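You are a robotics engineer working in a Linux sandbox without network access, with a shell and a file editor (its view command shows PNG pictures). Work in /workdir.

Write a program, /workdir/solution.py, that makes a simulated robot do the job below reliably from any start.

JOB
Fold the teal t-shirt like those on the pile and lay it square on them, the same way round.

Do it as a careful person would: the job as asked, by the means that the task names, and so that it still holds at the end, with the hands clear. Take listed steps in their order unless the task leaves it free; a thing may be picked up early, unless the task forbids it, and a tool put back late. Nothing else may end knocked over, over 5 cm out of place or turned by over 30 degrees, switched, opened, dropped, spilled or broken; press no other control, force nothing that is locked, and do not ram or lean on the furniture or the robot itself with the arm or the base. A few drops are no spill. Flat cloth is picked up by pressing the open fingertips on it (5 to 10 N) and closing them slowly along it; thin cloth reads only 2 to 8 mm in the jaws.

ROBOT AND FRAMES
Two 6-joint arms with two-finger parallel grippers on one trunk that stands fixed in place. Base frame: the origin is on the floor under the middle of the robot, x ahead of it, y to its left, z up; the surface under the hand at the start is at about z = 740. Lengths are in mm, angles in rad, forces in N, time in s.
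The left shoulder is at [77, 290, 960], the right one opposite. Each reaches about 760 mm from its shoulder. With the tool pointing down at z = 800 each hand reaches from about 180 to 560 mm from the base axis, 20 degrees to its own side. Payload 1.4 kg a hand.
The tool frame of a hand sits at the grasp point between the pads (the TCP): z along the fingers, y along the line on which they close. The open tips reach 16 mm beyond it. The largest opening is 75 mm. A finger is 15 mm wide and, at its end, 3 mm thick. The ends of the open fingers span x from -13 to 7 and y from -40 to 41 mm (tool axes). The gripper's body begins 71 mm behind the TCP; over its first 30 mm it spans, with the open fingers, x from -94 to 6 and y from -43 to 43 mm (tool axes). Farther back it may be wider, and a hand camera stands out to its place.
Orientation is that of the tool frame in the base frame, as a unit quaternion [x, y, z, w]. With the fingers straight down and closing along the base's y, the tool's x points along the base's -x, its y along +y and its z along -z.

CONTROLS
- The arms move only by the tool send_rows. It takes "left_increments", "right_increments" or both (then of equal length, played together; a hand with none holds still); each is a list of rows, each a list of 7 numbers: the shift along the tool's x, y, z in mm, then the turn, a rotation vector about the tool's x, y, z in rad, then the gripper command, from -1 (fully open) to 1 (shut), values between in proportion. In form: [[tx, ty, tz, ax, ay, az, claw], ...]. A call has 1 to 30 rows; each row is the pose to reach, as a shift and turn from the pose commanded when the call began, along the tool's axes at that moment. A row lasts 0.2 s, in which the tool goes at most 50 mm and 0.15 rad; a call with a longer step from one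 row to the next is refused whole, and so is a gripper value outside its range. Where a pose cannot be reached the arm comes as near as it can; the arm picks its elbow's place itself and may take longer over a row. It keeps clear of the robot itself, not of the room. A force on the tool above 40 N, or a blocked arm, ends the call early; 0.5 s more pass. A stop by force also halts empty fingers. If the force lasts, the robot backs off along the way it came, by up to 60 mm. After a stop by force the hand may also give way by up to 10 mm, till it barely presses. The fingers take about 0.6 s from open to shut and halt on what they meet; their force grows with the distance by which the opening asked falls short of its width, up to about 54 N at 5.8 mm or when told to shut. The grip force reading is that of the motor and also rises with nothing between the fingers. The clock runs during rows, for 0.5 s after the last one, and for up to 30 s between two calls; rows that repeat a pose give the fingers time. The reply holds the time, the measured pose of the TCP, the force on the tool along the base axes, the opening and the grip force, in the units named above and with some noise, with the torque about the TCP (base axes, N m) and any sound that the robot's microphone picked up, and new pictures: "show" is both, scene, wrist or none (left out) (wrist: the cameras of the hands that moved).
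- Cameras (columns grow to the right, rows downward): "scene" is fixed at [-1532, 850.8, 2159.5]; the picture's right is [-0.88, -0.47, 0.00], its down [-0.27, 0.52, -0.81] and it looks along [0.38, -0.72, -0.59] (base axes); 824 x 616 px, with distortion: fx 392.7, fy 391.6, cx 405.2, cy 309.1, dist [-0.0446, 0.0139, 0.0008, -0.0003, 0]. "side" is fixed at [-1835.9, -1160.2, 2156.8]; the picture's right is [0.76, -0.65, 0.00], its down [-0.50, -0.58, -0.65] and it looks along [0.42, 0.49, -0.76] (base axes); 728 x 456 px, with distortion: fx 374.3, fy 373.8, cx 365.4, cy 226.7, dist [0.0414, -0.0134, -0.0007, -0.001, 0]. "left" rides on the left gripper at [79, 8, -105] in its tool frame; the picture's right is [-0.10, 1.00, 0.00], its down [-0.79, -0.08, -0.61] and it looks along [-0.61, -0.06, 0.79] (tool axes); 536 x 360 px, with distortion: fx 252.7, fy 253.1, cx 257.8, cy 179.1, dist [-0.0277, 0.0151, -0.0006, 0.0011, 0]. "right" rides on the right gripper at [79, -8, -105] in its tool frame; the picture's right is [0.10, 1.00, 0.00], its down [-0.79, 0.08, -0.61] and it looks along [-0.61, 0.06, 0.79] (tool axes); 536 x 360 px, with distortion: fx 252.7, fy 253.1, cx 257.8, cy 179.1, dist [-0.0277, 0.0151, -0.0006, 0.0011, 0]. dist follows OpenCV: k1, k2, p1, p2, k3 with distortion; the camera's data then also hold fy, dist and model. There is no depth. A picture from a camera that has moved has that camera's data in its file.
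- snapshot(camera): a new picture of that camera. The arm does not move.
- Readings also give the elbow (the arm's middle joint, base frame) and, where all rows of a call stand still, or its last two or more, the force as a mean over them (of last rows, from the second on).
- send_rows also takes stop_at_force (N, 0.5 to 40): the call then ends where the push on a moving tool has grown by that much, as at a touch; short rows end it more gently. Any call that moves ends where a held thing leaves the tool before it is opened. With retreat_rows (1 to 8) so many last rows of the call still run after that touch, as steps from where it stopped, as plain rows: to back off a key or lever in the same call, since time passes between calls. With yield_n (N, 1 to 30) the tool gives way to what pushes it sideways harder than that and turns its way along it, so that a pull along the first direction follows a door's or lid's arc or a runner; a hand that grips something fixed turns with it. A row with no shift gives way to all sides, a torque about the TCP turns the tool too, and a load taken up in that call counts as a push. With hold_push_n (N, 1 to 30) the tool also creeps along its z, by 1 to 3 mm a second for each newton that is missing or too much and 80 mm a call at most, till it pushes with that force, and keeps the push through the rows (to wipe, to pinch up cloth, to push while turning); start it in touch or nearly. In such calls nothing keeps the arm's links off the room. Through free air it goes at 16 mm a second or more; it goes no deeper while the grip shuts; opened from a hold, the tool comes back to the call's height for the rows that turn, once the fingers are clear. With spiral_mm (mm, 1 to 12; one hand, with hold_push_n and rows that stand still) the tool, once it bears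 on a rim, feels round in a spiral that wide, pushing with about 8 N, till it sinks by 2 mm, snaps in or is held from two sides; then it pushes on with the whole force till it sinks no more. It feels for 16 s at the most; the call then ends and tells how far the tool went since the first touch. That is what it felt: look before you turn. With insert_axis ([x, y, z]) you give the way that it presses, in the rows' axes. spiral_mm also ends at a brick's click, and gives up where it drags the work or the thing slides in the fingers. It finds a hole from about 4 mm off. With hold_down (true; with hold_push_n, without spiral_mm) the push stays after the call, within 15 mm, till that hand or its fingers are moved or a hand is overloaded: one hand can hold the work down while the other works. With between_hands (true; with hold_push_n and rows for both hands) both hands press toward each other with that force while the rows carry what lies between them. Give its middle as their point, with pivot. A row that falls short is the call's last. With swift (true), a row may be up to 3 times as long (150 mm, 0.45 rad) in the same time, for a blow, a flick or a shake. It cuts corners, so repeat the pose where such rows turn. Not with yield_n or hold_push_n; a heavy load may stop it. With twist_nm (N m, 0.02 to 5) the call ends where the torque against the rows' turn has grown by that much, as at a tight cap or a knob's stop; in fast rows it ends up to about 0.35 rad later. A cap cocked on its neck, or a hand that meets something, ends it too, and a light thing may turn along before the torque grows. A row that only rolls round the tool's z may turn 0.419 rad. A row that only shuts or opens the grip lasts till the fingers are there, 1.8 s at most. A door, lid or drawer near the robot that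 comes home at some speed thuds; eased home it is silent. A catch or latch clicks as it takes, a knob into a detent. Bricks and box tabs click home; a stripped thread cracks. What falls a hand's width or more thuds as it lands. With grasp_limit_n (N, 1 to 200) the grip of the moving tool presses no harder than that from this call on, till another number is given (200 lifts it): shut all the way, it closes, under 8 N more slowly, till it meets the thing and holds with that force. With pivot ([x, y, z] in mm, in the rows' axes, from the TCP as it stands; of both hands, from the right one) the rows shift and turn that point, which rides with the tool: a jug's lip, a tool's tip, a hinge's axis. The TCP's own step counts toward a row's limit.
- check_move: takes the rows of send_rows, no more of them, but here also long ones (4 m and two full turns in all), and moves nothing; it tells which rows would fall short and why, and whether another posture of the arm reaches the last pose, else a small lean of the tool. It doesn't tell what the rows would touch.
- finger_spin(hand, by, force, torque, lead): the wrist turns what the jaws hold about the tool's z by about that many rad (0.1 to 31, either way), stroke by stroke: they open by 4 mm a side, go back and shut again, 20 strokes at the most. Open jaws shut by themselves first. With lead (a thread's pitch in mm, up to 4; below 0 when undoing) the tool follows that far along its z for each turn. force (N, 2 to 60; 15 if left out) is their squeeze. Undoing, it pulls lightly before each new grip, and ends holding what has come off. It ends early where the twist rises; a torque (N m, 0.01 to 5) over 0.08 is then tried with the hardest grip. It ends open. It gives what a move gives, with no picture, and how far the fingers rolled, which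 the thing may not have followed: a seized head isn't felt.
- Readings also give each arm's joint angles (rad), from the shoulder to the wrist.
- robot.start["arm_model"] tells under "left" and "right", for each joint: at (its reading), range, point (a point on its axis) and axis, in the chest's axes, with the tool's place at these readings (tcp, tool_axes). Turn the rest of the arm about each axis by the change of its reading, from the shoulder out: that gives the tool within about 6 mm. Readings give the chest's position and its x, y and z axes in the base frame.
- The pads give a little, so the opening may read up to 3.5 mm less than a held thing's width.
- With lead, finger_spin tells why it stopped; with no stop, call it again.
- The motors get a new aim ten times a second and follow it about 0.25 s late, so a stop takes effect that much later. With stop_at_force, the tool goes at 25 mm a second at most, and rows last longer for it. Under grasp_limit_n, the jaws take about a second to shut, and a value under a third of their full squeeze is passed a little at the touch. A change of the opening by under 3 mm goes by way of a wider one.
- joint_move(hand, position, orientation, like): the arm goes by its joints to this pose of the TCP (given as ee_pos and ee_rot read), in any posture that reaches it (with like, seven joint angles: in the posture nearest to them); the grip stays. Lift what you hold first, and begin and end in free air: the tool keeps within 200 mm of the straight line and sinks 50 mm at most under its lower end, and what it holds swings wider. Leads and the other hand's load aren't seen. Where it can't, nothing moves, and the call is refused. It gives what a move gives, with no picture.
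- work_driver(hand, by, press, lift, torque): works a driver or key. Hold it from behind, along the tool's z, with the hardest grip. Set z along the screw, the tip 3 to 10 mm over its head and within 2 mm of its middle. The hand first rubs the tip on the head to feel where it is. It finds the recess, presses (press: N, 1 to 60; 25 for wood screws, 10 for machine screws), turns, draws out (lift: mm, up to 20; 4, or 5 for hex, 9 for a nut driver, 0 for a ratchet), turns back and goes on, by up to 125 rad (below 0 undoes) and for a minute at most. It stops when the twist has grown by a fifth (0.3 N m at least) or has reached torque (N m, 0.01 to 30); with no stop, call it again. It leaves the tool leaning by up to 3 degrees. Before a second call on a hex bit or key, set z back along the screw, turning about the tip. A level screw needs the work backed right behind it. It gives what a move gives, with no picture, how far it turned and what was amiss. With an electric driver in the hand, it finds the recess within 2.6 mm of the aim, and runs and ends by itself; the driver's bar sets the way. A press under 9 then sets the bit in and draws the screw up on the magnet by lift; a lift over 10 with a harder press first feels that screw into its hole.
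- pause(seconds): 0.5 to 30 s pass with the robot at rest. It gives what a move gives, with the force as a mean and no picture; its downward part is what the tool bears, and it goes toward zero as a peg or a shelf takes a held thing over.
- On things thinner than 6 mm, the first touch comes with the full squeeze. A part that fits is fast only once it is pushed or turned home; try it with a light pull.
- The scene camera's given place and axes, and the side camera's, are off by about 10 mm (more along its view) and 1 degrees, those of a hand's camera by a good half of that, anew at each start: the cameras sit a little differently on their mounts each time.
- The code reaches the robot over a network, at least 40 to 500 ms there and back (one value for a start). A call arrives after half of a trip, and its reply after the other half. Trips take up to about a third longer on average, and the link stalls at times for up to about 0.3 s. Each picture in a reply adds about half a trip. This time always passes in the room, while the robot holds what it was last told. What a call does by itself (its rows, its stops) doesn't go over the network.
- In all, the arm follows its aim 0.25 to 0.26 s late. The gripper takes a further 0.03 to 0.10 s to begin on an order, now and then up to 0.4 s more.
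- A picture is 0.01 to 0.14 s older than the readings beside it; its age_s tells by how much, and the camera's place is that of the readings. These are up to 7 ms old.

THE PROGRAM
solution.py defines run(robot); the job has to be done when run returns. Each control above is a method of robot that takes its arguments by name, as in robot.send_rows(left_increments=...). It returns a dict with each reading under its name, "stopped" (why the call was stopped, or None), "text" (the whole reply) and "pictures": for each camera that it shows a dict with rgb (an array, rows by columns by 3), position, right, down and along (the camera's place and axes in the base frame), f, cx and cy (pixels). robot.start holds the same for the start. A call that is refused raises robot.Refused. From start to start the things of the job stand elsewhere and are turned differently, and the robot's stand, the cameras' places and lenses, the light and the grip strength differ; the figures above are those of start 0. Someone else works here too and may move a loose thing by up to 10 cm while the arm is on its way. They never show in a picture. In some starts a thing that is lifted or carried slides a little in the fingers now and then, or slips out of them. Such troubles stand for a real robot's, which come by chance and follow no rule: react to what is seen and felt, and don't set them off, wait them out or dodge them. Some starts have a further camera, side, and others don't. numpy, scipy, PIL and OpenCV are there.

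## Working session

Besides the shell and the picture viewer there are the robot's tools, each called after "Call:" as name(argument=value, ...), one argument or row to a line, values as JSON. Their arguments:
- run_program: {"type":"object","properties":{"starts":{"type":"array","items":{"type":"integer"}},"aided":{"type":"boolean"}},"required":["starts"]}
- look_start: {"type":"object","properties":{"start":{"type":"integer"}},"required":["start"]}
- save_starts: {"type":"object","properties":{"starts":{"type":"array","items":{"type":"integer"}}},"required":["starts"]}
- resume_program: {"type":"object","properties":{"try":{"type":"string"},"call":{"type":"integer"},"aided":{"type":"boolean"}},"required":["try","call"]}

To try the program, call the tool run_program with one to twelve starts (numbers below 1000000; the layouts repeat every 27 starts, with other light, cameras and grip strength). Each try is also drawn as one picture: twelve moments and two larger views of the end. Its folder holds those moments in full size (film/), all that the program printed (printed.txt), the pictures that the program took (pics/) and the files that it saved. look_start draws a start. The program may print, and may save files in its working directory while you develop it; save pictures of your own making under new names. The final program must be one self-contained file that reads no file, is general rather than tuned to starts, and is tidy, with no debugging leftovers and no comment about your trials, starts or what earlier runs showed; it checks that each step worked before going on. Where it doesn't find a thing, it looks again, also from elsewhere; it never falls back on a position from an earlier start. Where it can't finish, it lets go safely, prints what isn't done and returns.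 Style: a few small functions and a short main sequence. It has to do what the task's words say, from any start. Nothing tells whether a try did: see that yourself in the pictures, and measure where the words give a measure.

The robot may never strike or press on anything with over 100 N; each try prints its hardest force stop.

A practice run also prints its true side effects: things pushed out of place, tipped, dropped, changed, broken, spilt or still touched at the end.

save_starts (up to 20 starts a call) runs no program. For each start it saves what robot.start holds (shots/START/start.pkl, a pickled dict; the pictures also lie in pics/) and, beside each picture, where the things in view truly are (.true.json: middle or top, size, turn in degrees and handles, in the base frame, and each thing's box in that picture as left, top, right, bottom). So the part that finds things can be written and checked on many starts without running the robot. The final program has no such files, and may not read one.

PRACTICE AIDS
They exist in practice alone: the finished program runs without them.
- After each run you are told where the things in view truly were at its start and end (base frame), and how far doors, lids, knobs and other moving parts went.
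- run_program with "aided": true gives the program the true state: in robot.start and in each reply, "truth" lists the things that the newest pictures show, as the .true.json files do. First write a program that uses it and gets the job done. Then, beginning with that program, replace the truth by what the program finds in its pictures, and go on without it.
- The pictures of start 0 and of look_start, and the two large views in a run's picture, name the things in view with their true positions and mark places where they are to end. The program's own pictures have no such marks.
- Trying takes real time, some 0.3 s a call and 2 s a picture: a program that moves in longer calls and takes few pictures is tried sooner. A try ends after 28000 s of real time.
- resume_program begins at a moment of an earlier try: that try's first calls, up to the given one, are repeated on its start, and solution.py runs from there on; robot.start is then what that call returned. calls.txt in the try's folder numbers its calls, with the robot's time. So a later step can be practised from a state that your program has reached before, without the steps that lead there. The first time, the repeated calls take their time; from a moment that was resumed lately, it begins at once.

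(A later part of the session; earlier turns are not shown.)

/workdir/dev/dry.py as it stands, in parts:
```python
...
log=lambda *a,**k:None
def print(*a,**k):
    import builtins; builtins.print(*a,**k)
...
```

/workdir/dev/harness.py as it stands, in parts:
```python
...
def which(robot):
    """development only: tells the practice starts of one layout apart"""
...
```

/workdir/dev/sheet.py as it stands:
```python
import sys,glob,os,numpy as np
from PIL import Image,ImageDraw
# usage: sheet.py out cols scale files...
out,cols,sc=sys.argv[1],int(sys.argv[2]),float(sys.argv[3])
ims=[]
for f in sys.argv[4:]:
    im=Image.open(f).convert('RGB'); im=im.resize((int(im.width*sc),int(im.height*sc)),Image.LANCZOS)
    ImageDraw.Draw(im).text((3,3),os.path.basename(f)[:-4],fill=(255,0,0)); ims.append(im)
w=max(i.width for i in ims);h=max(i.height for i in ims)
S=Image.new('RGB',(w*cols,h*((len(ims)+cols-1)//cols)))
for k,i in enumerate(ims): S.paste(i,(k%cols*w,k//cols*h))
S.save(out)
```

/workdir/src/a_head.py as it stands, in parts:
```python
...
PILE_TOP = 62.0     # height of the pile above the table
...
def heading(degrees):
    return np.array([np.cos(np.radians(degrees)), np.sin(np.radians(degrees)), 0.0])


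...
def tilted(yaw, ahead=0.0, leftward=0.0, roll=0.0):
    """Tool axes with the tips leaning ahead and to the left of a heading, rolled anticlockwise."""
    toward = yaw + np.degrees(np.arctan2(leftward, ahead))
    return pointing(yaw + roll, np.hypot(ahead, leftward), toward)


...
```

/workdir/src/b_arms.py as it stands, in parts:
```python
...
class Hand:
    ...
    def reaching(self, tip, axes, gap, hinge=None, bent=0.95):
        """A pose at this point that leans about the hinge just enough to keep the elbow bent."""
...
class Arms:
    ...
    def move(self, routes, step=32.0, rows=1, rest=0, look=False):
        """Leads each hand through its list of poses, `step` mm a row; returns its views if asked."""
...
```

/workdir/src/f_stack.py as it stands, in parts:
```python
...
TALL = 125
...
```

```bash
cd /workdir; cat src/c_see.py src/d_find.py
```

```text
# ---------------------------------------------------------------- seeing

def tealness(rgb):
    smooth = cv2.GaussianBlur(rgb.astype(np.float32), (0, 0), 0.8)
    return (smooth[..., 1] - smooth[..., 0]) / (smooth[..., 1] + smooth[..., 0] + 10)


def cloth_mask(rgb):
    return cv2.morphologyEx((tealness(rgb) > 0.12).astype(np.uint8), cv2.MORPH_OPEN, np.ones((3, 3)))


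def cloth_edges(rgb):
    """For each teal patch, the sub-pixel points where it meets the bright table."""
    red, steps, patches = rgb[..., 0].astype(np.float32), np.arange(-5, 5.1, 0.5), []
    for contour in cv2.findContours(cloth_mask(rgb), cv2.RETR_EXTERNAL, cv2.CHAIN_APPROX_NONE)[0]:
        if len(contour) < 60:
            continue
        line = gaussian_filter1d(contour[:, 0].astype(float), 2, axis=0, mode="wrap")
        normal = (np.roll(line, -1, 0) - np.roll(line, 1, 0))[:, ::-1] * [-1, 1]
        normal /= np.linalg.norm(normal, axis=1, keepdims=True) + 1e-9
        probes = line[:, None] + normal[:, None] * steps[:, None]
        level = map_coordinates(red, [probes[..., 1], probes[..., 0]], order=1, mode="nearest")
        inner, outer = level[:, :3].mean(1), level[:, -4:].mean(1)
        dark = np.clip((outer[:, None] - level) / np.maximum(outer - inner, 1)[:, None], 0, 1)
        lit = np.where(line[:, 1] < 0.37 * len(red), 45, 90)    # lower down, dim may be a finger
        clear = ((outer > 1.7 * inner) & (outer > lit) & (line > 6).all(1)
                 & (line < [red.shape[1] - 7, red.shape[0] - 7]).all(1))
        if clear.sum() > 12:
            patches.append((line + normal * (0.5 * dark.sum(1) - 5.25)[:, None])[clear])
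    return patches


def rays(camera, pixels):
    """Lines of sight through pixels, in the camera's axes."""
    flat = cv2.undistortPoints(np.asarray(pixels, float).reshape(-1, 1, 2), camera.matrix, camera.dist)
    return np.c_[flat[:, 0], np.ones(len(flat))]


def on_level(camera, sights, height):
    """Where lines of sight meet the level `height` above the table."""
    sights = sights @ camera.axes.T
    return camera.place + sights * ((TABLE + height - camera.place[2]) / np.minimum(sights[:, 2:], -0.05))


def pixels_of(camera, points):
    local = (np.asarray(points, float) - camera.place) @ camera.axes
    flat = local[..., :2] / np.maximum(local[..., 2:], 1e-3)
    square = np.minimum((flat ** 2).sum(-1, keepdims=True), 4)
    flat = flat * (1 + camera.dist[0] * square + camera.dist[1] * square ** 2)
    return flat * np.diag(camera.matrix)[:2] + camera.matrix[:2, 2]


def fingertips(views):
    """Pixels of the two open fingertips: the tops of what is dark grey in all of a hand's views."""
    dark = np.all([(tealness(v.picture["rgb"]) < 0.08) & (v.picture["rgb"].max(2) < 110)
                   for v in views], axis=0)
    dark = np.argwhere(cv2.morphologyEx(dark.astype(np.uint8), cv2.MORPH_OPEN, np.ones((3, 3))))[:, ::-1]
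    hand, tips = views[0].hand, []
    pose = hand.pose_at(views[0].joints)
    for side in (-1, 1):
        expected = pixels_of(hand.camera(views[0]), pose.tip + side * 40 * pose.axes[:, 1])
        near = dark[(np.abs(dark - expected) < 55).all(1)]
        if not len(near):
            raise Trouble("the fingers do not show in the hand's camera")
        top = near[:, 1].min()
        tips.append((near[near[:, 1] <= top + 2, 0].mean(), top - 0.5))
    return np.array(tips)


def thinned(points, most):
    return points[np.linspace(0, len(points) - 1, min(most, len(points))).astype(int)]


def edge_sights(view, wanted, height, most=60):
    """Lines of sight to the edges of those teal patches whose points on the level are `wanted`."""
    camera = view.hand.camera(view)
    patches = [rays(camera, patch) for patch in cloth_edges(view.picture["rgb"])]
    patches = [p for p in patches if wanted(on_level(camera, p, height))]
    return thinned(np.vstack(patches), most) if patches else np.zeros((0, 3))


def guess_shirt(views):
    """The flat shirt's rough place: where its outline best meets the teal edges."""
    points = thinned(np.vstack([on_level(v.hand.camera(v), edge_sights(v, len, 3), 3) for v in views]), 200)
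    points = points[np.linalg.norm(points[:, :2], axis=1) < 1000]
    if len(points) < 40:
        return None
    middle = np.median(points, axis=0)
    fits = []
    for yaw in range(0, 360, 30):
        for aside in (0, 150):
            origin = middle - 240 * heading(yaw) + aside * heading(90)
            fits.append(least_squares(lambda x: outside(Frame(*x).local(points), SHIRT), [*origin[:2], yaw],
                                      loss="cauchy", f_scale=25, max_nfev=15))
    x, y, yaw = min(fits, key=lambda fit: fit.cost).x
    return Frame(x, y, (yaw + 180) % 360 - 180)


def shirt_sights(view, shirt, slack):
    return edge_sights(view, lambda p: np.median(outside(shirt.local(p), SHIRT)) < slack, 3)


def outline_misses(view, sights, shirt):
    camera = view.hand.camera(view)
    points = on_level(camera, sights, 3)
    return outside(shirt.local(points), SHIRT) * 300 / np.linalg.norm(points - camera.place, axis=1)


def calibrate(hands, views, shirt):
    """Fits the arms' offsets, the cameras' mounts and the shirt's place to all the views.

    Returns the shirt's frame and the worst view's miss in mm."""
    scale = np.repeat([0.012, 0.06, 25.0, 0.01, 7.0], 3)
    own = {hand: [v for v in views if v.hand is hand] for hand in hands}
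    tips = {hand: rays(hand.camera(own[hand][0]), fingertips(own[hand])) for hand in hands}
    sights = [shirt_sights(view, shirt, 60) for view in views]

    def misses(x, spread):
        terms = [x[:30]]
        for hand, part in zip(hands, x[:30].reshape(2, 15)):
            hand.offset, hand.shift, hand.mount = np.split(part * scale, [6, 9])
            view = own[hand][0]
            camera, pose = hand.camera(view), hand.pose_at(view.joints)
            place, ways = (camera.place - pose.tip) @ pose.axes, tips[hand] @ camera.axes.T @ pose.axes
            found = (place - ways * place[2] / ways[:, 2:])[:, :2]
            terms.append(2 * (found - [[2.5, -40.3], [2.5, 40.3]]).ravel())
            terms.append((hand.truly(view.joints)[0] - hand.forward(view.joints)[0]) / 4)
        edge = np.concatenate([outline_misses(v, s, Frame(*x[30:])) for v, s in zip(views, sights)])
        return np.concatenate(terms + [np.sign(edge) * np.sqrt(np.log1p((edge / spread) ** 2)) / 2])

    x = np.r_[np.zeros(30), shirt]
    for spread in (25, 6, 2):
        x = least_squares(misses, x, args=(spread,), max_nfev=10).x
    misses(x, 2)
    shirt = Frame(*x[30:])
    return shirt, max(np.median(np.abs(outline_misses(v, s, shirt))) if len(s) > 20 else np.inf
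                      for v, s in zip(views, sights))



def survey(arms):
    """Looks at the flat shirt from several sides and calibrates the arms on it."""
    middle, others = 40.0, [220.0, -140.0, 40.0]
    while others:
        views = []
        for x, y, yaw, lean in ((330, 150, 0, 0), (390, 240, 45, 0), (420, 270, 90, 10)):
            views += arms.move({h: [h.reaching([x, middle + h.sign * y, 935], pointing(-h.sign * yaw, lean), OPEN)]
                                for h in arms.hands}, rest=2, look=True)
        middle, frame = others.pop(0), guess_shirt(views)
        if frame is not None:
            frame, miss = calibrate(arms.hands, views, frame)
            if miss < 2.5:
                return Shirt(frame)
            middle = np.clip(frame.at(220, 0)[1], -140, 220)
    raise Trouble("no flat teal shirt is to be seen")


def edge_points(view, height, wanted=len, most=150):
    """The edges of the wanted teal patches, put on the level `height` above the table."""
    return on_level(view.hand.camera(view), edge_sights(view, wanted, height, most), height)


def fitted(misses, guess, spreads=(20, 3)):
    """Robust least squares from coarse to fine; returns the values and their misses."""
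    for spread in spreads:
        fit = least_squares(misses, guess, loss="cauchy", f_scale=spread, max_nfev=25)
        guess = fit.x
    return fit.x, np.abs(fit.fun)


def stand_by(hand):
    return Pose(np.array([380, hand.sign * 300, 920.0]), pointing(0), OPEN)


def look_down(arms, hand, frame):
    """A view from right above a folded shirt, with the other hand out of the way."""
    lean, other = np.interp(hand.sign * frame.y, [100, 300], [0, 20]), arms.other(hand)
    tip = frame.at(-5 - max(0, frame.x - 480), hand.sign * (45 - 2.5 * lean), 230 + 2 * lean)
    way = tip - hand.points[0]
    yaw = hand.sign * np.clip(hand.sign * frame.yaw, hand.sign * np.degrees(np.arctan2(way[1], way[0])) - 20, 45)
    pose = hand.reaching(tip, tilted(yaw, 0, hand.sign * lean, -hand.sign * 90), OPEN, heading(yaw - 90))
    return arms.move({hand: [pose], other: [stand_by(other)]}, rest=2, look=True)[0]


def overview(arms, shirt):
    """The shirt's edge points. Till it is halved, each hand sees those on its own side."""
    def near(points):
        return np.percentile(shirt.beyond(points), 30) < 45

    if shirt.halved:
        hand = arms.left if shirt.middle.y > 50 else arms.right
        return edge_points(look_down(arms, hand, shirt.middle), 10, near, 300)
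    frame, kept = shirt.frame, []
    poses = {h: [h.reaching(frame.at(220 - h.sign * 40, h.sign * 175, 190),
                            pointing(frame.yaw - h.sign * 90), OPEN)] for h in arms.hands}
    for view in arms.move(poses, rest=2, look=True):
        points = edge_points(view, 3 if view.hand.sign in shirt.spread else 6, near, 300)
        kept.append(points[view.hand.sign * frame.local(points)[:, 1] > -15])
    return thinned(np.vstack(kept), 300)


def locate(arms, shirt):
    """Finds the shirt anew, and checks that it is folded as far as it is thought to be."""
    def placed(x):
        return Shirt(Frame(*x[:3]), shirt.spread, *x[3:])

    known = np.array([*shirt.frame, shirt.width, shirt.start])
    guess = known
    for _ in range(3):
        points = overview(arms, placed(guess))
        if len(points) < 80:
            guess = known + [60, 0, 0, 0, 0]
            continue
        x, miss = fitted(lambda x: np.r_[placed(x).beyond(points), (x - known)[3:] / 4], guess, (50, 15, 3))
        found, moved, guess = placed(x), np.linalg.norm((x - guess)[:2]), x
        if np.median(miss) < 4.5 and np.percentile(miss, 90) < 35 and moved < 40:
            loose = ~np.isin(np.sign(found.frame.local(points)[:, 1]), shirt.spread) & (found.beyond(points) > 35)
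            if loose.sum() > 12 or np.abs(x - known)[3:].max() > 45:
                raise Trouble("a fold is not where it should be")
            return found
        if np.linalg.norm((x - known)[:2]) > 160:
            guess = known
    raise Trouble("the shirt does not lie as expected")


def edge_shift(view, shirt, spot, height):
    """By how much the cloth's edges round a spot lie off where they are thought to be."""
    points = edge_points(view, height, most=1000)
    points = thinned(points[np.linalg.norm(points - spot, axis=1) < 75], 120)
    if len(points) >= 30:
        shift, miss = fitted(lambda x: np.r_[shirt.beyond(points[:, :2] - x), 0.5 * x], [0.0, 0.0])
        if np.median(miss) < 5 and np.linalg.norm(shift) < 35:
            return np.r_[shift, 0]
    raise Trouble("the cloth's edge is not under the hand")


def fit_pile(points, guesses):
    """The pile's frame that brings the most points onto its outline, and their number."""
    fits = [fitted(lambda x: outside(Frame(*x).local(points), FOLDED), guess) for guess in guesses]
    (x, y, yaw), miss = min(fits, key=lambda fit: np.log1p((fit[1] / 3) ** 2).sum())
    return Frame(x, y, (yaw + 180) % 360 - 180), (miss < 5).sum()


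def find_pile(arms, shirt):
    """The hand on the pile's side, and the pile's frame as seen from right above it."""
    def apart(points):
        return np.median(shirt.beyond(points)) > 70 and np.ptp(points, axis=0).max() < 400

    for hand, y in [(hand, y) for y in (390, 520, 270) for hand in arms.hands[::-1]]:
        pile = Frame(380, hand.sign * y, 0)
        for look in range(4):
            points = edge_points(look_down(arms, hand, pile), 48, apart)
            if len(points) < 60:
                break
            middle, last = (points.min(0) + points.max(0))[:2] / 2, pile
            pile, count = fit_pile(points, [(*middle, yaw) for yaw in range(0, 360, 45)])
            if count < 0.6 * len(points):
                pile = Frame(*middle, 0)
            elif look and np.hypot(*last.local(middle)) < 40:
                return hand, pile
    raise Trouble("the pile is not to be seen")
```

```bash
cd /workdir; cat src/e_fold.py src/f_stack.py
```

```text
# ---------------------------------------------------------------- gripping

def press(arms, poses, force=7.0):
    """Lowers the fingertips till they bear on the table; returns how deep each hand is aimed."""
    depth = {hand: 2.0 for hand in poses}
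    for _ in range(6):
        arms.move({h: [raised(poses[h], -depth[h])] for h in poses}, step=14, rest=1)
        lacking = {h: force - arms.push(h) for h in poses if force - arms.push(h) > 2}
        if not lacking:
            return depth
        for hand in lacking:
            depth[hand] += min(lacking[hand] + 1, 7)
    raise Trouble("the fingers did not find the table")


def check_grips(arms, hands):
    if not all(arms.holds(hand) for hand in hands):
        raise Trouble("the cloth is not in the fingers")


def take_edge(arms, shirt, grips, span=45.0, bite=36.0, height=3.0):
    """Pinches the cloth across its edge: one finger comes down beside it, the other on it.

    `grips` gives each hand's pose at the edge and the way into the cloth. Returns by how much
    each hand found the edge shifted."""
    shift = {hand: 0.0 for hand in grips}

    def at(hand, gap, inside):
        pose, inward = grips[hand]
        slope = abs(pose.axes[2, 1])
        way = inward * np.sqrt(1 - slope ** 2) + slope * UP
        return Pose(pose.tip + shift[hand] + inside * inward + gap / 2 * way, pose.axes, gap)

    views = arms.move({h: [raised(at(h, span, -9), 40 + height)] for h in grips}, rest=2, look=True)
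    shift.update({v.hand: edge_shift(v, shirt, grips[v.hand][0].tip, height) for v in views})
    arms.move({h: [raised(at(h, span, -9), 20)] for h in grips})
    depth = press(arms, {h: at(h, span, -9) for h in grips})
    for hand in grips:
        hand.taken_at = at(hand, 0, bite - 8)
    arms.move({h: [raised(at(h, 0, bite), -depth[h])] for h in grips}, rows=6, rest=1)
    check_grips(arms, grips)
    return shift


def slide(arms, strokes):
    """Presses on the shirt and pushes it over the table, each hand from its first pose to its second."""
    arms.move({h: [raised(strokes[h][0], 90) if h in strokes else stand_by(h)] for h in arms.hands})
    arms.move({h: [raised(start, 22)] for h, (start, _) in strokes.items()})
    depth = press(arms, {h: start for h, (start, _) in strokes.items()})
    arms.move({h: [raised(end, -depth[h])] for h, (_, end) in strokes.items()}, step=14, rest=1)
    arms.move({h: [raised(end, 20), raised(end, 65)] for h, (_, end) in strokes.items()})


def swing(arms, routes, step):
    """Carries a flap over. If a hand loses it past the top, the other still lays it down."""
    try:
        arms.move(routes, step)
    except Trouble:
        arms.move({hand: route[-2:] for hand, route in routes.items()}, step)


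def brush_off(hand, way):
    """The poses that let a flap go and stroke its end flat in the direction `way`."""
    return [hand.reaching(hand.pose.tip + ahead * way + up * UP, hand.pose.axes, 24)
            for ahead, up in ((8, 9), (36, 9), (30, 50))]


def let_go(arms):
    """Lays back whatever is held, opens the hands and takes them up and apart."""
    held = [hand for hand in arms.hands if arms.holds(hand) and hand.taken_at is not None]
    with suppress(Trouble):
        if held:
            arms.move({h: [between(h.pose, raised(h.taken_at, 60), 0.5), raised(h.taken_at, 10)] for h in held}, 20)
    for lift, rows in ((8, 3), (70, 1)):
        with suppress(Trouble):
            arms.move({h: [raised(h.pose, lift * (h.pose.tip[2] < 900), max(h.gap, 24))] for h in arms.hands}, rows=rows)
    for hand in sorted(arms.hands, key=lambda h: h.sign * h.pose.tip[1]):
        with suppress(Trouble):
            arms.move({hand: [Pose(np.array([350, hand.sign * 190, 920.0]), pointing(0), OPEN)]})
    arms.settle()


# ---------------------------------------------------------------- the steps

def next_side(shirt):
    """The side to fold in next: that whose hem corner the opposite hand reaches best."""
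    return min(shirt.spread, key=lambda side: shirt.frame.at(0, side * 166) @ [-0.5, side, 0])


def draw_out(arms, shirt):
    """Slides the shirt away from the trunk by its shoulders, if its hem is too near to fold."""
    def lacking():
        return WORK_X - shirt.frame.at(0, next_side(shirt) * 166)[0]

    if lacking() < 24:
        return shirt
    way = np.array([lacking() - 10, 0, 0])
    ends = {h: h.reaching(shirt.frame.at(380, h.sign * 125) + way, pointing(0), 20) for h in arms.hands}
    slide(arms, {h: (end._replace(tip=end.tip - way), end) for h, end in ends.items()})
    shirt = locate(arms, shirt._replace(frame=shirt.frame._replace(x=shirt.frame.x + way[0])))
    if lacking() > 34:
        raise Trouble("the shirt did not slide")
    return shirt


def fold_side(arms, shirt):
    """Folds a side in with its sleeve: the hand of that side takes the cuff, the other reaches
    across for the hem's corner. As they lift, they draw the shirt squarely before the robot."""
    frame, side = shirt.frame, next_side(shirt)
    near, far = arms.hands[::side]
    goal = Frame(WORK_X, side * (50 if len(shirt.spread) == 2 else 8), 0)
    along = {near: 330, far: 28 + max(0, 208 - frame.at(28, side * 150)[0])}
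    edge, crease, shift = {near: 254.5, far: 166}, 85, {near: 0.0, far: 0.0}

    def at(hand, frame, across, height, lean, roll=0.0):
        tip = frame.at(along[hand], side * across, height) + shift[hand]
        back, bent = (np.interp(tip[0], [235, 290], [-13, -5]), 0.62) if hand is far else (0, 0.95)
        return hand.reaching(tip, tilted(frame.yaw, back, side * lean, side * roll), 0, bent=bent)

    def swung(hand, frame, angle):
        out, up, _ = (edge[hand] - 30 - crease) * heading(angle)
        share = angle / 180
        lean, roll = (36, 0) if hand is far else (-14 * share, 10 - 35 * share)
        return at(hand, frame, crease + out, 8 + 0.8 * up + 10 * share, lean, roll)

    hem, cuff = at(far, frame, edge[far], 0, -3), at(near, frame, edge[near], 0, -6, 10)
    arms.move({near: [Pose(np.array([430, side * 400, 920.0]), pointing(0), 45)],
               far: [Pose(np.array([310, hem.tip[1] - side * 70, 820.0]), hem.axes, 45)]})
    shift.update(take_edge(arms, shirt, {far: (hem, heading(frame.yaw - side * 90))}))
    arms.move({far: [raised(far.pose, 18), at(far, frame, edge[far] - 38, 14, 36)]})
    arms.move({near: [raised(cuff, 130, 45)]})
    shift.update(take_edge(arms, shirt, {near: (cuff, heading(frame.yaw - side * 80))}))
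    partway = Frame(*(0.7 * np.array(frame) + 0.3 * np.array(goal)))
    arms.move({h: [swung(h, frame, 12), swung(h, partway, 26), swung(h, goal, 26), swung(h, goal, 50),
                   swung(h, goal, 70)] for h in along}, step=20)
    check_grips(arms, along)
    swing(arms, {h: [swung(h, goal, angle) for angle in (90, 110, 125, 140, 155, 170, 180)] for h in along}, 25)
    arms.move({h: [raised(h.pose, 3, 24)] for h in along}, rows=3)
    arms.move({far: [far.pose._replace(tip=far.pose.tip - 50 * far.pose.axes[:, 2]),
                     Pose(np.array([320, -side * 170, 860.0]), pointing(0), OPEN)]})
    with suppress(Trouble):
        arms.move({near: brush_off(near, heading(goal.yaw - side * 90))}, step=16)
    return locate(arms, shirt._replace(frame=goal, spread=tuple(s for s in shirt.spread if s != side)))


def fold_in_half(arms, shirt):
    """Takes the hem in both hands and lays it just short of the collar."""
    frame, hem, landing = shirt.frame, shirt.start, 418

    def at(hand, along, height):
        return hand.reaching(frame.at(along, hand.sign * 62, height),
                             tilted(frame.yaw, 0, -hand.sign * 28, -hand.sign * 90), 0)

    def swung(hand, angle):
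        back, up, _ = ((landing - hem) / 2 - 30) * heading(angle)
        return at(hand, (landing + hem) / 2 - back, 10 + 0.75 * up + 24 * angle / 180)

    grips = {h: (at(h, hem, 0), heading(frame.yaw)) for h in arms.hands}
    arms.move({h: [Pose(pose.tip + [70, h.sign * 20, 90], pose.axes, 45)] for h, (pose, _) in grips.items()})
    take_edge(arms, shirt, grips, height=6)
    arms.move({h: [swung(h, angle) for angle in (5, 20, 40, 60, 80, 100)] for h in grips}, step=28)
    check_grips(arms, grips)
    swing(arms, {h: [swung(h, angle) for angle in (120, 140, 160, 170, 180)] for h in grips}, 28)
    arms.move({h: [raised(h.pose, 3, 24)] for h in grips}, rows=3)
    with suppress(Trouble):
        arms.move({h: brush_off(h, heading(frame.yaw)) for h in grips}, step=16)
    return locate(arms, shirt._replace(start=(landing + hem) / 2 + 10))


def clear_of_beam(frame, margin):
    """The place for a folded shirt, moved ahead if a corner would touch the robot's cross-beam."""
    return frame._replace(x=max(frame.x, BEAM_X + margin + np.abs(heading(frame.yaw)) @ [112, 80, 0]))


def bring_to_pile(arms, shirt):
    """Slides and turns the folded shirt till it lies side by side with the pile."""
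    hand, pile = find_pile(arms, shirt)
    goal = clear_of_beam(Frame(*pile.at(0, -hand.sign * 250)[:2], pile.yaw), 25)
    for _ in range(3):
        middle = shirt.middle
        way = goal.at(0, 0) - middle.at(0, 0)
        if np.linalg.norm(way) < 25 and abs(goal.yaw - middle.yaw) < 12:
            return shirt
        lag = way * min(0.5, 22 / (np.linalg.norm(way) + 1))
        slide(arms, {hand: [hand.reaching(frame.at(-20, 0, 12) + beyond, pointing(frame.yaw), 60,
                                          heading(frame.yaw - 90)) for frame, beyond in ((middle, 0), (goal, lag))]})
        shirt = locate(arms, shirt._replace(frame=Frame(*goal.at(-(shirt.start + 445) / 2, 0)[:2], goal.yaw)))
    raise Trouble("the folded shirt did not slide")


TALL = 125


def lay_on_pile(arms, shirt):
    """Takes the side of the folded shirt that is farther from the pile, turns the shirt over like a
    page and draws it up onto the pile. Its other side stays down, so that no flap falls open."""
    hand, pile = find_pile(arms, shirt)
    middle, goal, half = shirt.middle, clear_of_beam(Frame(*pile.at(3, 0)[:2], pile.yaw), 10), shirt.width / 2

    def at(frame, onward, height, lean, gap=0.0):
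        return hand.reaching(frame.at(0, hand.sign * onward, height),
                             tilted(frame.yaw, 10, -hand.sign * lean), gap, heading(frame.yaw - 90), 0.8)

    edge, end = at(middle, -half, 0, -5), half - 42
    arms.move({hand: [at(middle, -half, 120, -5, 65)]})
    take_edge(arms, shirt, {hand: (edge, heading(middle.yaw + hand.sign * 90))}, 65, 25, 10)
    arms.move({hand: [at(middle, 28 - half, 25, -5)]}, step=20)
    check_grips(arms, [hand])
    hand.taken_at = None
    arms.move({hand: [at(middle, 50 - half, 0.55 * TALL, 0), at(middle, 90 - half, 0.88 * TALL, 5),
                      at(middle, half - 50, TALL, 10), at(middle, half + 10, TALL, 15),
                      at(goal, -90, max(TALL, 125), 20), at(goal, -30, 130, 25),
                      at(goal, end - 20, PILE_TOP + 50, 25), at(goal, end, PILE_TOP + 18, 25)]}, step=22)
    check_grips(arms, [hand])
    arms.move({hand: [raised(hand.pose, 2, 30)]}, rows=3)
    arms.move({hand: [at(goal, end + 25, PILE_TOP + 42, 25, 30), at(goal, end + 25, PILE_TOP + 100, 10, 30)]}, step=14)
    return hand, pile


def check_stack(arms, hand, pile):
    """Sees to it that nothing hangs over the pile and that the print lies uppermost in its middle."""
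    view = look_down(arms, hand, pile)
    rim = edge_points(view, PILE_TOP + 8, lambda p: np.median(outside(pile.local(p), FOLDED)) < 60)
    rgb, camera = view.picture["rgb"], hand.camera(view)
    pale = np.argwhere((cloth_mask(rgb) == 0) & (rgb.min(2) > 1.2 * np.median(rgb[cloth_mask(rgb) > 0, 1])))
    marks = pile.local(on_level(camera, rays(camera, pale[::2, ::-1]), PILE_TOP + 25))
    marks = marks[outside(marks, FOLDED) < -20]
    if len(rim) < 40 or np.percentile(outside(pile.local(rim), FOLDED), 90) > 35:
        raise Trouble("the shirt hangs over the pile's edge")
    if len(marks) < 60 or abs(marks[:, 1].mean()) > 30:
        raise Trouble("the print does not lie uppermost in the middle of the pile")


def attempt(arms, step, shirt):
    """Does a step; where it fails, lets go, finds the shirt again and repeats it."""
    for _ in range(3):
        try:
            return step(arms, shirt)
        except Trouble as trouble:
            print(f"Trying again: {trouble}.")
            let_go(arms)
            shirt = locate(arms, shirt)
    return step(arms, shirt)


def run(robot):
    arms = Arms(robot)
    undone = "the shirt is not folded and not on the pile"
    try:
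        shirt = survey(arms)
        for step in (draw_out, fold_side, fold_side, fold_in_half):
            shirt = attempt(arms, step, shirt)
        undone = "the shirt is folded but does not lie square on the pile"
        shirt = attempt(arms, bring_to_pile, shirt)
        check_stack(arms, *attempt(arms, lay_on_pile, shirt))
    except (Trouble, robot.Refused) as trouble:
        let_go(arms)
        print(f"Not done: {undone} ({trouble}).")
```

```bash
cd /workdir; cat dev/mk.sh dev/u0.py dev/t15.py dev/v1.py dev/r1.py dev/hooks.py dev/ends.py; ls runs | tail -40; ls runs/031_start0
```

```text
#!/bin/bash
cd /workdir; cat src/[a-f]_*.py dev/harness.py dev/hooks.py "$@" > solution.py; python3 -m py_compile solution.py; date
def begin(robot, path):
    arms, d = resume(robot, path)
    s = d['shirt']; shirt = Shirt(Frame(*s[0]), *s[1:])
    return arms, locate(arms, shirt)
def snap(arms, name, hand=None):
    hand = hand or arms.left
    r = arms.robot.snapshot(camera=hand.side); NSHOT[0] += 1
    cv2.imwrite(f's{NSHOT[0]:02d}_{name}.png', r['pictures'][hand.side]['rgb'][::-1, ::-1, ::-1][110:])
OBS = Pose(np.array([390, 160, 890.]), pointing(-55, 58), OPEN)
Hand.shift=np.zeros(3)
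_bring=bring_to_pile
def bring_to_pile(arms, shirt):
    if not os.path.exists('mark_pack.pkl'): mark(arms,'pack',shirt=[tuple(shirt.frame),*shirt[1:]])
    return _bring(arms,shirt)
_sb=stand_by
def stand_by(hand): return Pose(np.array([400, 230, 900.]), pointing(-85, 58), OPEN) if hand.sign==1 else _sb(hand)
_mv=Arms.move
def move2(self, routes, *a, **k):
    r=_mv(self, routes, *a, **k)
    if sys._getframe(1).f_code.co_name=='lay_on_pile' and self.right.gap==0 and self.right.pose.tip[2]>800: snap(self,'carry')
    return r
move2.__code__=move2.__code__.replace(co_name='move_')
Arms.move=move2
_check=check_stack
def check_stack(arms,hand,pile):
    try: _check(arms,hand,pile)
    finally: snap(arms,'end')
_main=main
def main(robot):
    global TALL
    k=which(robot); TALL={1:105,6:105,10:105,17:105,4:145,9:145,14:145,19:145}.get(k,125); log('VARIANT',TALL)
    _main(robot)
def main(robot):
    arms, shirt = begin(robot, '/workdir/runs/024_start0/mark_pack.pkl')
    shirt = bring_to_pile(arms, shirt)
    check_stack(arms, *lay_on_pile(arms, shirt))
import sys
def brief(x):
    if isinstance(x, dict): return {getattr(k, 'side', k)[0]: brief(v) for k, v in x.items()}
    if isinstance(x, Frame): return str(np.array(x))
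    if isinstance(x, Hand): return x.side
    if isinstance(x, tuple): return [brief(v) for v in x]
    if isinstance(x, np.ndarray): return str(x) if x.size < 7 else 'miss' + str(np.percentile(x, [50, 90, 100]))
    return round(float(x), 1) if isinstance(x, (float, np.floating)) else x
def traced(name):
    f = globals()[name]
    def g(*a, **k):
        log('>', name)
        try: r = f(*a, **k)
        except Trouble as t: log('<!', name, t); raise
        finally:
            if name in ('locate', 'survey', 'check_stack'): truth(a[0])
        log('<', name, brief(r))
        return r
    globals()[name] = g
def caller():
    f = sys._getframe(2)
    while f.f_code.co_name in ('move', 'move_', 'overview', 'look_down', 'g', 'seen'): f = f.f_back
    return f.f_code.co_name
_fitted = fitted
def fitted(*a, **k):
    r = _fitted(*a, **k)
    if caller() != 'fit_pile': log('    fit', caller(), brief(r))
    return r
_views, _move = Arms.views, Arms.move
Arms.views = lambda self, hands: keep(_views(self, hands), caller())
def move_(self, routes, *a, **k):
    try: return _move(self, routes, *a, **k)
    finally:
        a = apart(self.left, self.left.joints, self.right, self.right.joints)
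        log('      ', caller(), *[f"{h.side[0]} aim {h.pose.tip} err {self.measured(h).tip - h.pose.tip}" for h in routes], *[f"POSTURE {h.side} {np.round(h.read_joints(self.reply), 2).tolist()} {np.round(h.joints, 2).tolist()}" for h in routes if np.abs(h.read_joints(self.reply) - h.joints).max() > 0.15], *(['apart', a[0], float(a[1]), float(a[2])] if a[0] < 170 else []))
Arms.move = move_
for n in ('survey', 'locate', 'find_pile', 'press', 'take_edge', 'draw_out', 'fold_side', 'fold_in_half', 'bring_to_pile', 'lay_on_pile', 'check_stack', 'let_go'): traced(n)
# measures of the end state: ends.py runs/0xx_start*
import sys,re,numpy as np,glob,json
for r in sys.argv[1:]:
    k=int(r.split('start')[1])%27; L=open(r+'/log.txt').read()
    T=[t for f in glob.glob(f'/workdir/shots/{k}/**/*.true.json',recursive=True) for j in [json.load(open(f))] for t in (j if isinstance(j,list) else j.get('things',[])) if t['name'].startswith('folded')]
    p=max(T,key=lambda t:t['centre'][2]); a=np.radians(p['yaw']+90); A=np.array([[np.cos(a),np.sin(a)],[-np.sin(a),np.cos(a)]])
    m=re.findall(r"truth (\{.*\})",L); w=re.findall(r"< locate \['\[(.*?)\]', \[\], ([\d.]+), ([\d.]+)",L)
    if not m or 'check_stack' not in L: print(r[5:],'-'); continue
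    t=eval(m[-1]); c=(np.array(t['corners'])[:,:2]-p['centre'][:2])@A.T; z=np.array(t['corners'])[:,2]; o=np.argsort(np.arctan2(c[:,1],c[:,0])); c,z=c[o],z[o]
    d=c[1]+c[2]-c[0]-c[3]; e=c[2]+c[3]-c[0]-c[1]
    print(r[5:],'pileyaw',p['yaw']+90,'w',w[-1][1],'ctr',(A@(np.array(t['centre'][:2])-p['centre'][:2])).round(),t['centre'][2],'corners',*[f'({x:.0f},{y:.0f},{h-802:.0f})' for (x,y),h in zip(c,z)],'yaw %.0f/%.0f'%(np.degrees(np.arctan2(d[1],d[0])),np.degrees(np.arctan2(-e[0],e[1]))),'top',t['top_z']-802)
023_start13
023_start15
023_start19
023_start20
023_start21
023_start22
023_start23
023_start24
023_start25
023_start3
024_start0
024_start12
024_start13
024_start15
024_start19
024_start20
024_start21
024_start22
024_start23
024_start24
024_start25
024_start3
025_start0
026_start0
027_start0
028_start0
029_start0
030_start13
030_start15
030_start16
030_start19
030_start20
030_start21
030_start22
030_start23
030_start24
030_start3
030_start5
030_start7
031_start0
calls.txt
film
film.png
log.txt
mark_pack.pkl
pics
printed.txt
s14_carry.png
s17_end.png
solution.py
v01_locate_r.pkl
v01_locate_r.png
v02_locate_l.pkl
v02_locate_l.png
v03_find_pile_r.pkl
v03_find_pile_r.png
v04_find_pile_l.pkl
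v04_find_pile_l.png
v05_find_pile_r.pkl
v05_find_pile_r.png
v06_find_pile_l.pkl
v06_find_pile_l.png
v07_locate_r.pkl
v07_locate_r.png
v08_locate_l.pkl
v08_locate_l.png
v09_find_pile_r.pkl
v09_find_pile_r.png
v10_find_pile_l.pkl
v10_find_pile_l.png
v11_find_pile_r.pkl
v11_find_pile_r.png
v12_find_pile_l.pkl
v12_find_pile_l.png
v13_take_edge_r.pkl
v13_take_edge_r.png
v15_check_stack_r.pkl
v15_check_stack_r.png
v16_check_stack_l.pkl
v16_check_stack_l.png
```

```bash
cd /workdir; python3 dev/sheet.py dev/s.png 2 1.6 runs/031_start0/s14_carry.png runs/031_start0/s17_end.png runs/031_start0/v15_check_stack_r.png runs/031_start0/v11_find_pile_r.png; python3 dev/ends.py runs/030_* runs/031_*
```

```text
030_start13 pileyaw -32.0 w 208.6 ctr [-16.  11.] 803.0 corners (-111,-74,40) (63,-131,-48) (119,79,6) (-47,197,-54) yaw -27/-14 top 55.0
030_start15 pileyaw 8.0 w 205.9 ctr [-10.   1.] 812.0 corners (-114,-80,20) (74,-107,36) (108,102,-42) (-92,106,8) yaw -5/-8 top 40.0
030_start16 pileyaw -12.0 w 194.5 ctr [-7. 13.] 806.0 corners (-101,-91,30) (88,-102,9) (107,103,-35) (-90,106,-3) yaw -2/-4 top 42.0
030_start19 -
030_start20 pileyaw 22.0 w 186.4 ctr [-17.   4.] 812.0 corners (-102,-87,15) (96,-71,9) (103,110,-58) (-111,92,13) yaw 5/1 top 49.0
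030_start21 pileyaw -17.0 w 177.6 ctr [-10.   3.] 815.0 corners (-108,-77,31) (64,-102,14) (112,108,5) (-86,103,10) yaw -3/-10 top 52.0
030_start22 pileyaw 27.0 w 191.2 ctr [-9. -9.] 814.0 corners (-96,-97,28) (81,-106,-8) (116,87,-16) (-93,88,13) yaw -2/-6 top 52.0
030_start23 pileyaw -3.0 w 206.1 ctr [-7. 29.] 807.0 corners (-118,-48,15) (61,-101,7) (109,102,-34) (-38,142,2) yaw -16/-18 top 42.0
030_start24 pileyaw 24.0 w 201.2 ctr [-1. 21.] 807.0 corners (-107,-74,18) (80,-107,7) (63,167,-49) (-12,151,-20) yaw -4/-9 top 47.0
030_start3 pileyaw -14.0 w 201.7 ctr [-17.  20.] 805.0 corners (-91,-84,43) (77,-103,0) (111,95,-29) (-94,170,-32) yaw -14/-4 top 59.0
030_start5 -
030_start7 pileyaw 18.0 w 194.7 ctr [-6. 19.] 803.0 corners (-102,-88,17) (83,-102,11) (63,142,-50) (-82,111,-5) yaw 3/-0 top 42.0
031_start0 pileyaw 18.0 w 184.4 ctr [-2. -8.] 816.0 corners (-85,-71,48) (99,-95,23) (111,88,17) (-92,87,8) yaw -3/-1 top 68.0
```

View /workdir/dev/s.png

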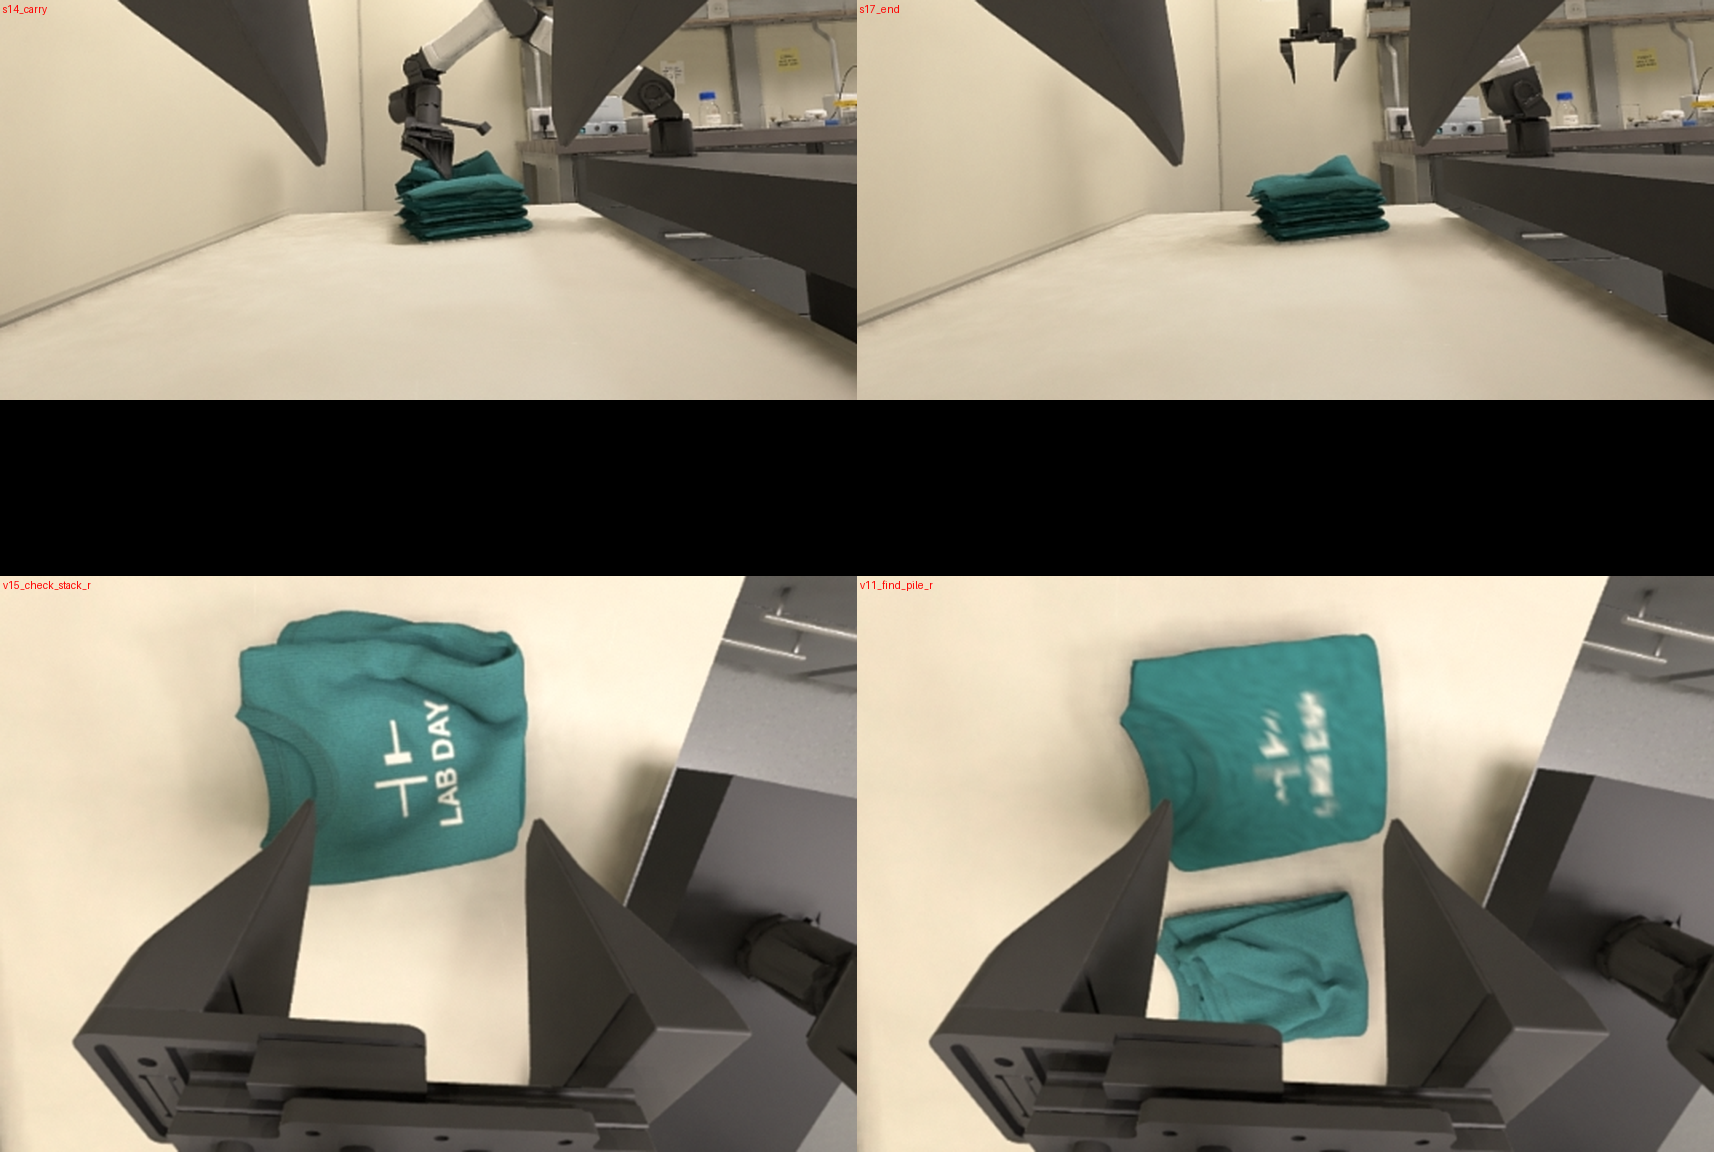

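```bash
cd /workdir; sed -i 's/lag = way \* min(0.5, 22 \//lag = way * min(0.5, 34 \//' src/f_stack.py; grep -n "lag =" src/f_stack.py
cat > dev/v1.py <<'EOF'
_main=main
KK=[0]
def main(robot):
    global TALL
    k=which(robot); KK[0]=k; TALL={1:105,6:105,10:105,17:105,4:145,9:145,14:145,19:145}.get(k,125); log('VARIANT',TALL)
    _main(robot)
_check2=check_stack
def check_stack(arms,hand,pile):
    try: _check2(arms,hand,pile)
    except Trouble: pass
    def at(along,onward,height,lean,gap):
        return hand.reaching(pile.at(along, hand.sign*onward, PILE_TOP+height), tilted(pile.yaw, 10 if pile.at(along, hand.sign*onward)[0]>300 else 0, -hand.sign*lean), gap, heading(pile.yaw-90), 0.8)
    if KK[0] in (1,2,4,10,11,14):
        log('SMOOTH pat')
        arms.move({hand:[at(-70,45,110,0,50)]})
        arms.move({hand:[at(-70,50,20,0,50),at(-70,50,100,0,50)]},step=14)
    else:
        log('SMOOTH stroke')
        arms.move({hand:[at(-70,0,110,20,0)]})
        arms.move({hand:[at(-70,10,38,20,0),at(-78,100,26,20,0),at(-78,105,100,20,0)]},step=14)
    _check2(arms,hand,pile)
EOF
python3 - <<'EOF'
s=open('/workdir/dev/ends.py').read()
s=s.replace("    t=eval(m[-1]);","    for mm in re.findall(r\"truth (\\{.*\\})\",L[L.index('> check_stack'):]):\n     t=eval(mm);").replace("\n    d=c[1]","\n     d=c[1]").replace("\n    print(r[5:],'pileyaw'","\n     print(r[5:],'pileyaw'")
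open('/workdir/dev/ends.py','w').write(s)
EOF
python3 dev/ends.py runs/031_*; dev/mk.sh dev/u0.py dev/t15.py dev/v1.py; cat dev/harness.py dev/dry.py
```

```text
17:        lag = way * min(0.5, 34 / (np.linalg.norm(way) + 1))
031_start0 pileyaw 18.0 w 184.4 ctr [-2. -8.] 816.0 corners (-85,-71,48) (99,-95,23) (111,88,17) (-92,87,8) yaw -3/-1 top 68.0
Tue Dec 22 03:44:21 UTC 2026

import pickle, time, os
np.set_printoptions(precision=1, suppress=True, linewidth=200)
def log(*a):
    with open('log.txt', 'a') as f: print(*a, file=f)
class Spy:
    def __init__(s, robot, n=0): s.r, s.n, s.start, s.last, s.Refused = robot, n, robot.start, robot.start, getattr(robot, 'Refused', KeyError)
    def __getattr__(s, k):
        def f(**kw):
            t = time.time(); r = getattr(s.r, k)(**kw); s.n += 1
            if 'clock' in r: s.last = r
            extra = [l for l in r['text'].split('\n') if not l.startswith(('left_', 'right_', 'chest', 'clock')) and 'joints allow' not in l]
            log(f"[{s.n}] {k} t={r.get('clock')} real {time.time()-t:.0f}", *[f"{h[0]}:{r[h+'_ee_pos']} F{r[h+'_wrist_force']} w{r[h+'_gripper_width']}" for h in ('left', 'right') if h + '_increments' in kw and 'clock' in r], *extra)
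            return r
        return f
def measured(arms, hand): return hand.pose_at(hand.read_joints(arms.reply))
Arms.measured = measured
def state(arms, tag=''):
    log('   ', tag, *[f"{h.side[0]} aim {h.pose.tip} err {arms.measured(h).tip - h.pose.tip} rot {np.degrees(turn_between(h.pose.axes, arms.measured(h).axes))}" for h in arms.hands])
def truth(arms):
    for t in arms.robot.last.get('truth', []):
        if t['name'] == 'teal t-shirt': log('    truth', {k: v for k, v in t.items() if k not in ('box', 'name')})
def mark(arms, name, **kw):
    pickle.dump(dict(hands=[dict(h.__dict__, taken_at=None) for h in arms.hands], n=arms.robot.n, **{k: tuple(v) if isinstance(v, Frame) else v for k, v in kw.items()}), open(f'mark_{name}.pkl', 'wb'))
    log('MARK', name, 'call', arms.robot.n)
def resume(robot, path):
    d = pickle.load(open(path, 'rb')); arms = Arms.__new__(Arms)
    arms.robot, arms.reply = Spy(robot, d['n']), robot.start
    arms.hands = arms.left, arms.right = Hand.__new__(Hand), Hand.__new__(Hand)
    for h, v in zip(arms.hands, d['hands']): h.__dict__.update(v)
    for h in arms.hands:
        arms.reply = arms.robot.joint_move(hand=h.side, position=h.sent[0].tolist(), orientation=Rotation.from_matrix(h.sent[1]).as_quat().tolist())
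    state(arms, 'resumed')
    return arms, d
NSHOT = [0]
def keep(views, name):
    for v in views:
        NSHOT[0] += 1
        pickle.dump((tuple(v.hand.camera(v)), v.picture['rgb'], v.hand.side), open(f'v{NSHOT[0]:02d}_{name}_{v.hand.side[0]}.pkl', 'wb'))
        cv2.imwrite(f'v{NSHOT[0]:02d}_{name}_{v.hand.side[0]}.png', v.picture['rgb'][..., ::-1])
    return views
def which(robot):
    """development only: tells the practice starts of one layout apart"""
    import glob
    key = int(robot.start['pictures']['left']['rgb'][::7, ::7].astype(int).sum()); best = []
    for f in glob.glob('/workdir/shots/*/start.pkl'):
        a = pickle.load(open(f, 'rb'))['pictures']['left']['rgb']
        best.append((np.abs(a.astype(int) - robot.start['pictures']['left']['rgb']).mean(), int(f.split('/')[-2])))
    log('start is', min(best)); return min(best)[1]

_run = globals().get('run')
def print(*a, **k):
    import builtins
    builtins.print(*a, **k)
    if 'file' not in k: log('!', *a)
def main(robot): _run(Spy(robot))
def run(robot):
    import traceback
    try: main(robot)
    except Exception: log(traceback.format_exc()[-1500:])
def bones(hand, joints):
    tcp, axes, p, _ = hand.forward(joints)
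    chain = [p[1], p[2], p[3], p[4], p[5], tcp - 85 * axes[:, 2] - 45 * axes[:, 0], tcp]
    pts = [a + t * (b - a) for a, b in zip(chain, chain[1:]) for t in np.linspace(0, 1, 12)]
    return np.array(pts)
def apart(L, jl, R, jr):
    d = np.linalg.norm(bones(L, jl)[:, None] - bones(R, jr), axis=2); i, j = np.unravel_index(d.argmin(), d.shape)
    return round(d.min()), round(i / 12, 1), round(j / 12, 1)
# kinematic dry run of the motions on all layouts, with ideal perception
import pickle,sys,json,glob
src=''.join(open(f).read() for f in sorted(glob.glob('/workdir/src/[a-f]_*.py')))+open('/workdir/dev/harness.py').read()+''.join(open(f).read() for f in sys.argv[1:])
exec(src)
st=pickle.load(open('/workdir/shots/0/start.pkl','rb'))
def layout(k):
    T={}
    for f in glob.glob(f'/workdir/shots/{k}/**/*.true.json',recursive=True):
        j=json.load(open(f))
        for t in (j if isinstance(j,list) else j.get('things',[])): T.setdefault(t['name'],[]).append(t)
    c=np.array(T['teal t-shirt'][0]['corners'])[:,:2]; h=c[np.argsort(c[:,0])[:2]]; h=h[np.argsort(h[:,1])]; d=h[1]-h[0]
    p=max(T['folded teal t-shirt'],key=lambda t:t['centre'][2])
    return Frame(*(h.mean(0)-[2,0]),np.degrees(np.arctan2(-d[0],d[1]))),Frame(p['centre'][0]-2,p['centre'][1],p['yaw']+90)
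NOTES={}
def note(what,val,low=True):
    f=sys._getframe(2)
    while f.f_code.co_name in('move','<dictcomp>','command_','send'): f=f.f_back
    key=(what,f.f_code.co_name,f.f_lineno-0)
    NOTES[key]=(min if low else max)(NOTES.get(key,val),val)
_cmd=Hand.command
def command_(self,pose):
    j,e=self.solve(pose)
    if j[2]<0.9 and os.environ.get("E"): note('elbow',round(float(j[2]),2))
    if e>8: note('miss',round(e),False)
    if e>4 and os.environ.get('V'): print('  ',self.side,pose.tip.round(),j.round(2).tolist(),round(e))
    r=_cmd(self,pose)
    a=apart(A.left,A.left.joints,A.right,A.right.joints)
    if a[0]<160 and min(a[1:])<5: note('apart',a[0])
    return r
Hand.command=command_
Arms.send=lambda self,paths,show:[setattr(h,'sent',p[-1][:2]) for h,p in paths.items()]
Arms.views=lambda self,hands:[View(h,None,None) for h in hands]
Arms.push=lambda s,h:7; Arms.holds=lambda s,h:True
edge_shift=lambda *a:np.zeros(3)
_press=press
find_pile=lambda arms,s:(look_down(arms,arms.right,Frame(380,-390,0)),look_down(arms,arms.right,PILE),(arms.right,PILE))[2]
def press(arms,poses,*a):
    if sys._getframe(1).f_code.co_name=="take_edge":
        for h,p in poses.items():
            w=sys._getframe(1).f_locals["grips"][h][1]; y=p.axes[:,1]*np.sign(p.axes[:,1]@w); print(" %s(%d,%d)%+.0f/%.0f"%(h.side[0],p.tip[0],p.tip[1],np.degrees(np.arcsin(y[2])),np.degrees(np.arccos(-p.axes[2,2]))),end="")
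    return _press(arms,poses,*a)
log=lambda *a,**k:None
def print(*a,**k):
    import builtins; builtins.print(*a,**k)
def edge_points(view,height,wanted=None,most=0):
    p=np.array([PILE.at(*q) for q in FOLDED]); return np.vstack([p+t*(np.roll(p,1,0)-p) for t in np.linspace(0,1,8)])
def locate(arms,s):
    if not s.spread: s=s._replace(width=195,frame=s.frame._replace(x=min(s.frame.x,228)) if s.start>100 else s.frame)
    overview(arms,s); return s
fit_pile=lambda p,g:(PILE,999)
def check_stack(arms,hand,pile): look_down(arms,hand,pile)
def survey(arms):
    global A; A=arms
    for x, y, yaw, lean in ((330, 150, 0, 0), (390, 240, 45, 0), (420, 270, 90, 10)):
        arms.move({h: [h.reaching([x, h.sign * y + 40, 935.0], pointing(-h.sign * yaw, lean), OPEN)] for h in arms.hands})
    return Shirt(SH)
class Rb: start=st
import os
mark=lambda *a,**k:None
for k in eval(os.environ.get('K','range(27)')):
    SH,PILE=layout(k); NOTES.clear(); which=lambda r:k
    try: main(Rb); r=''
    except Trouble as t: r=t
    print(k,np.array(SH).round(),np.array(PILE).round(),r,' '.join(f'{a[0]}:{a[1]}:{a[2]}={v}' for a,v in NOTES.items()))
```

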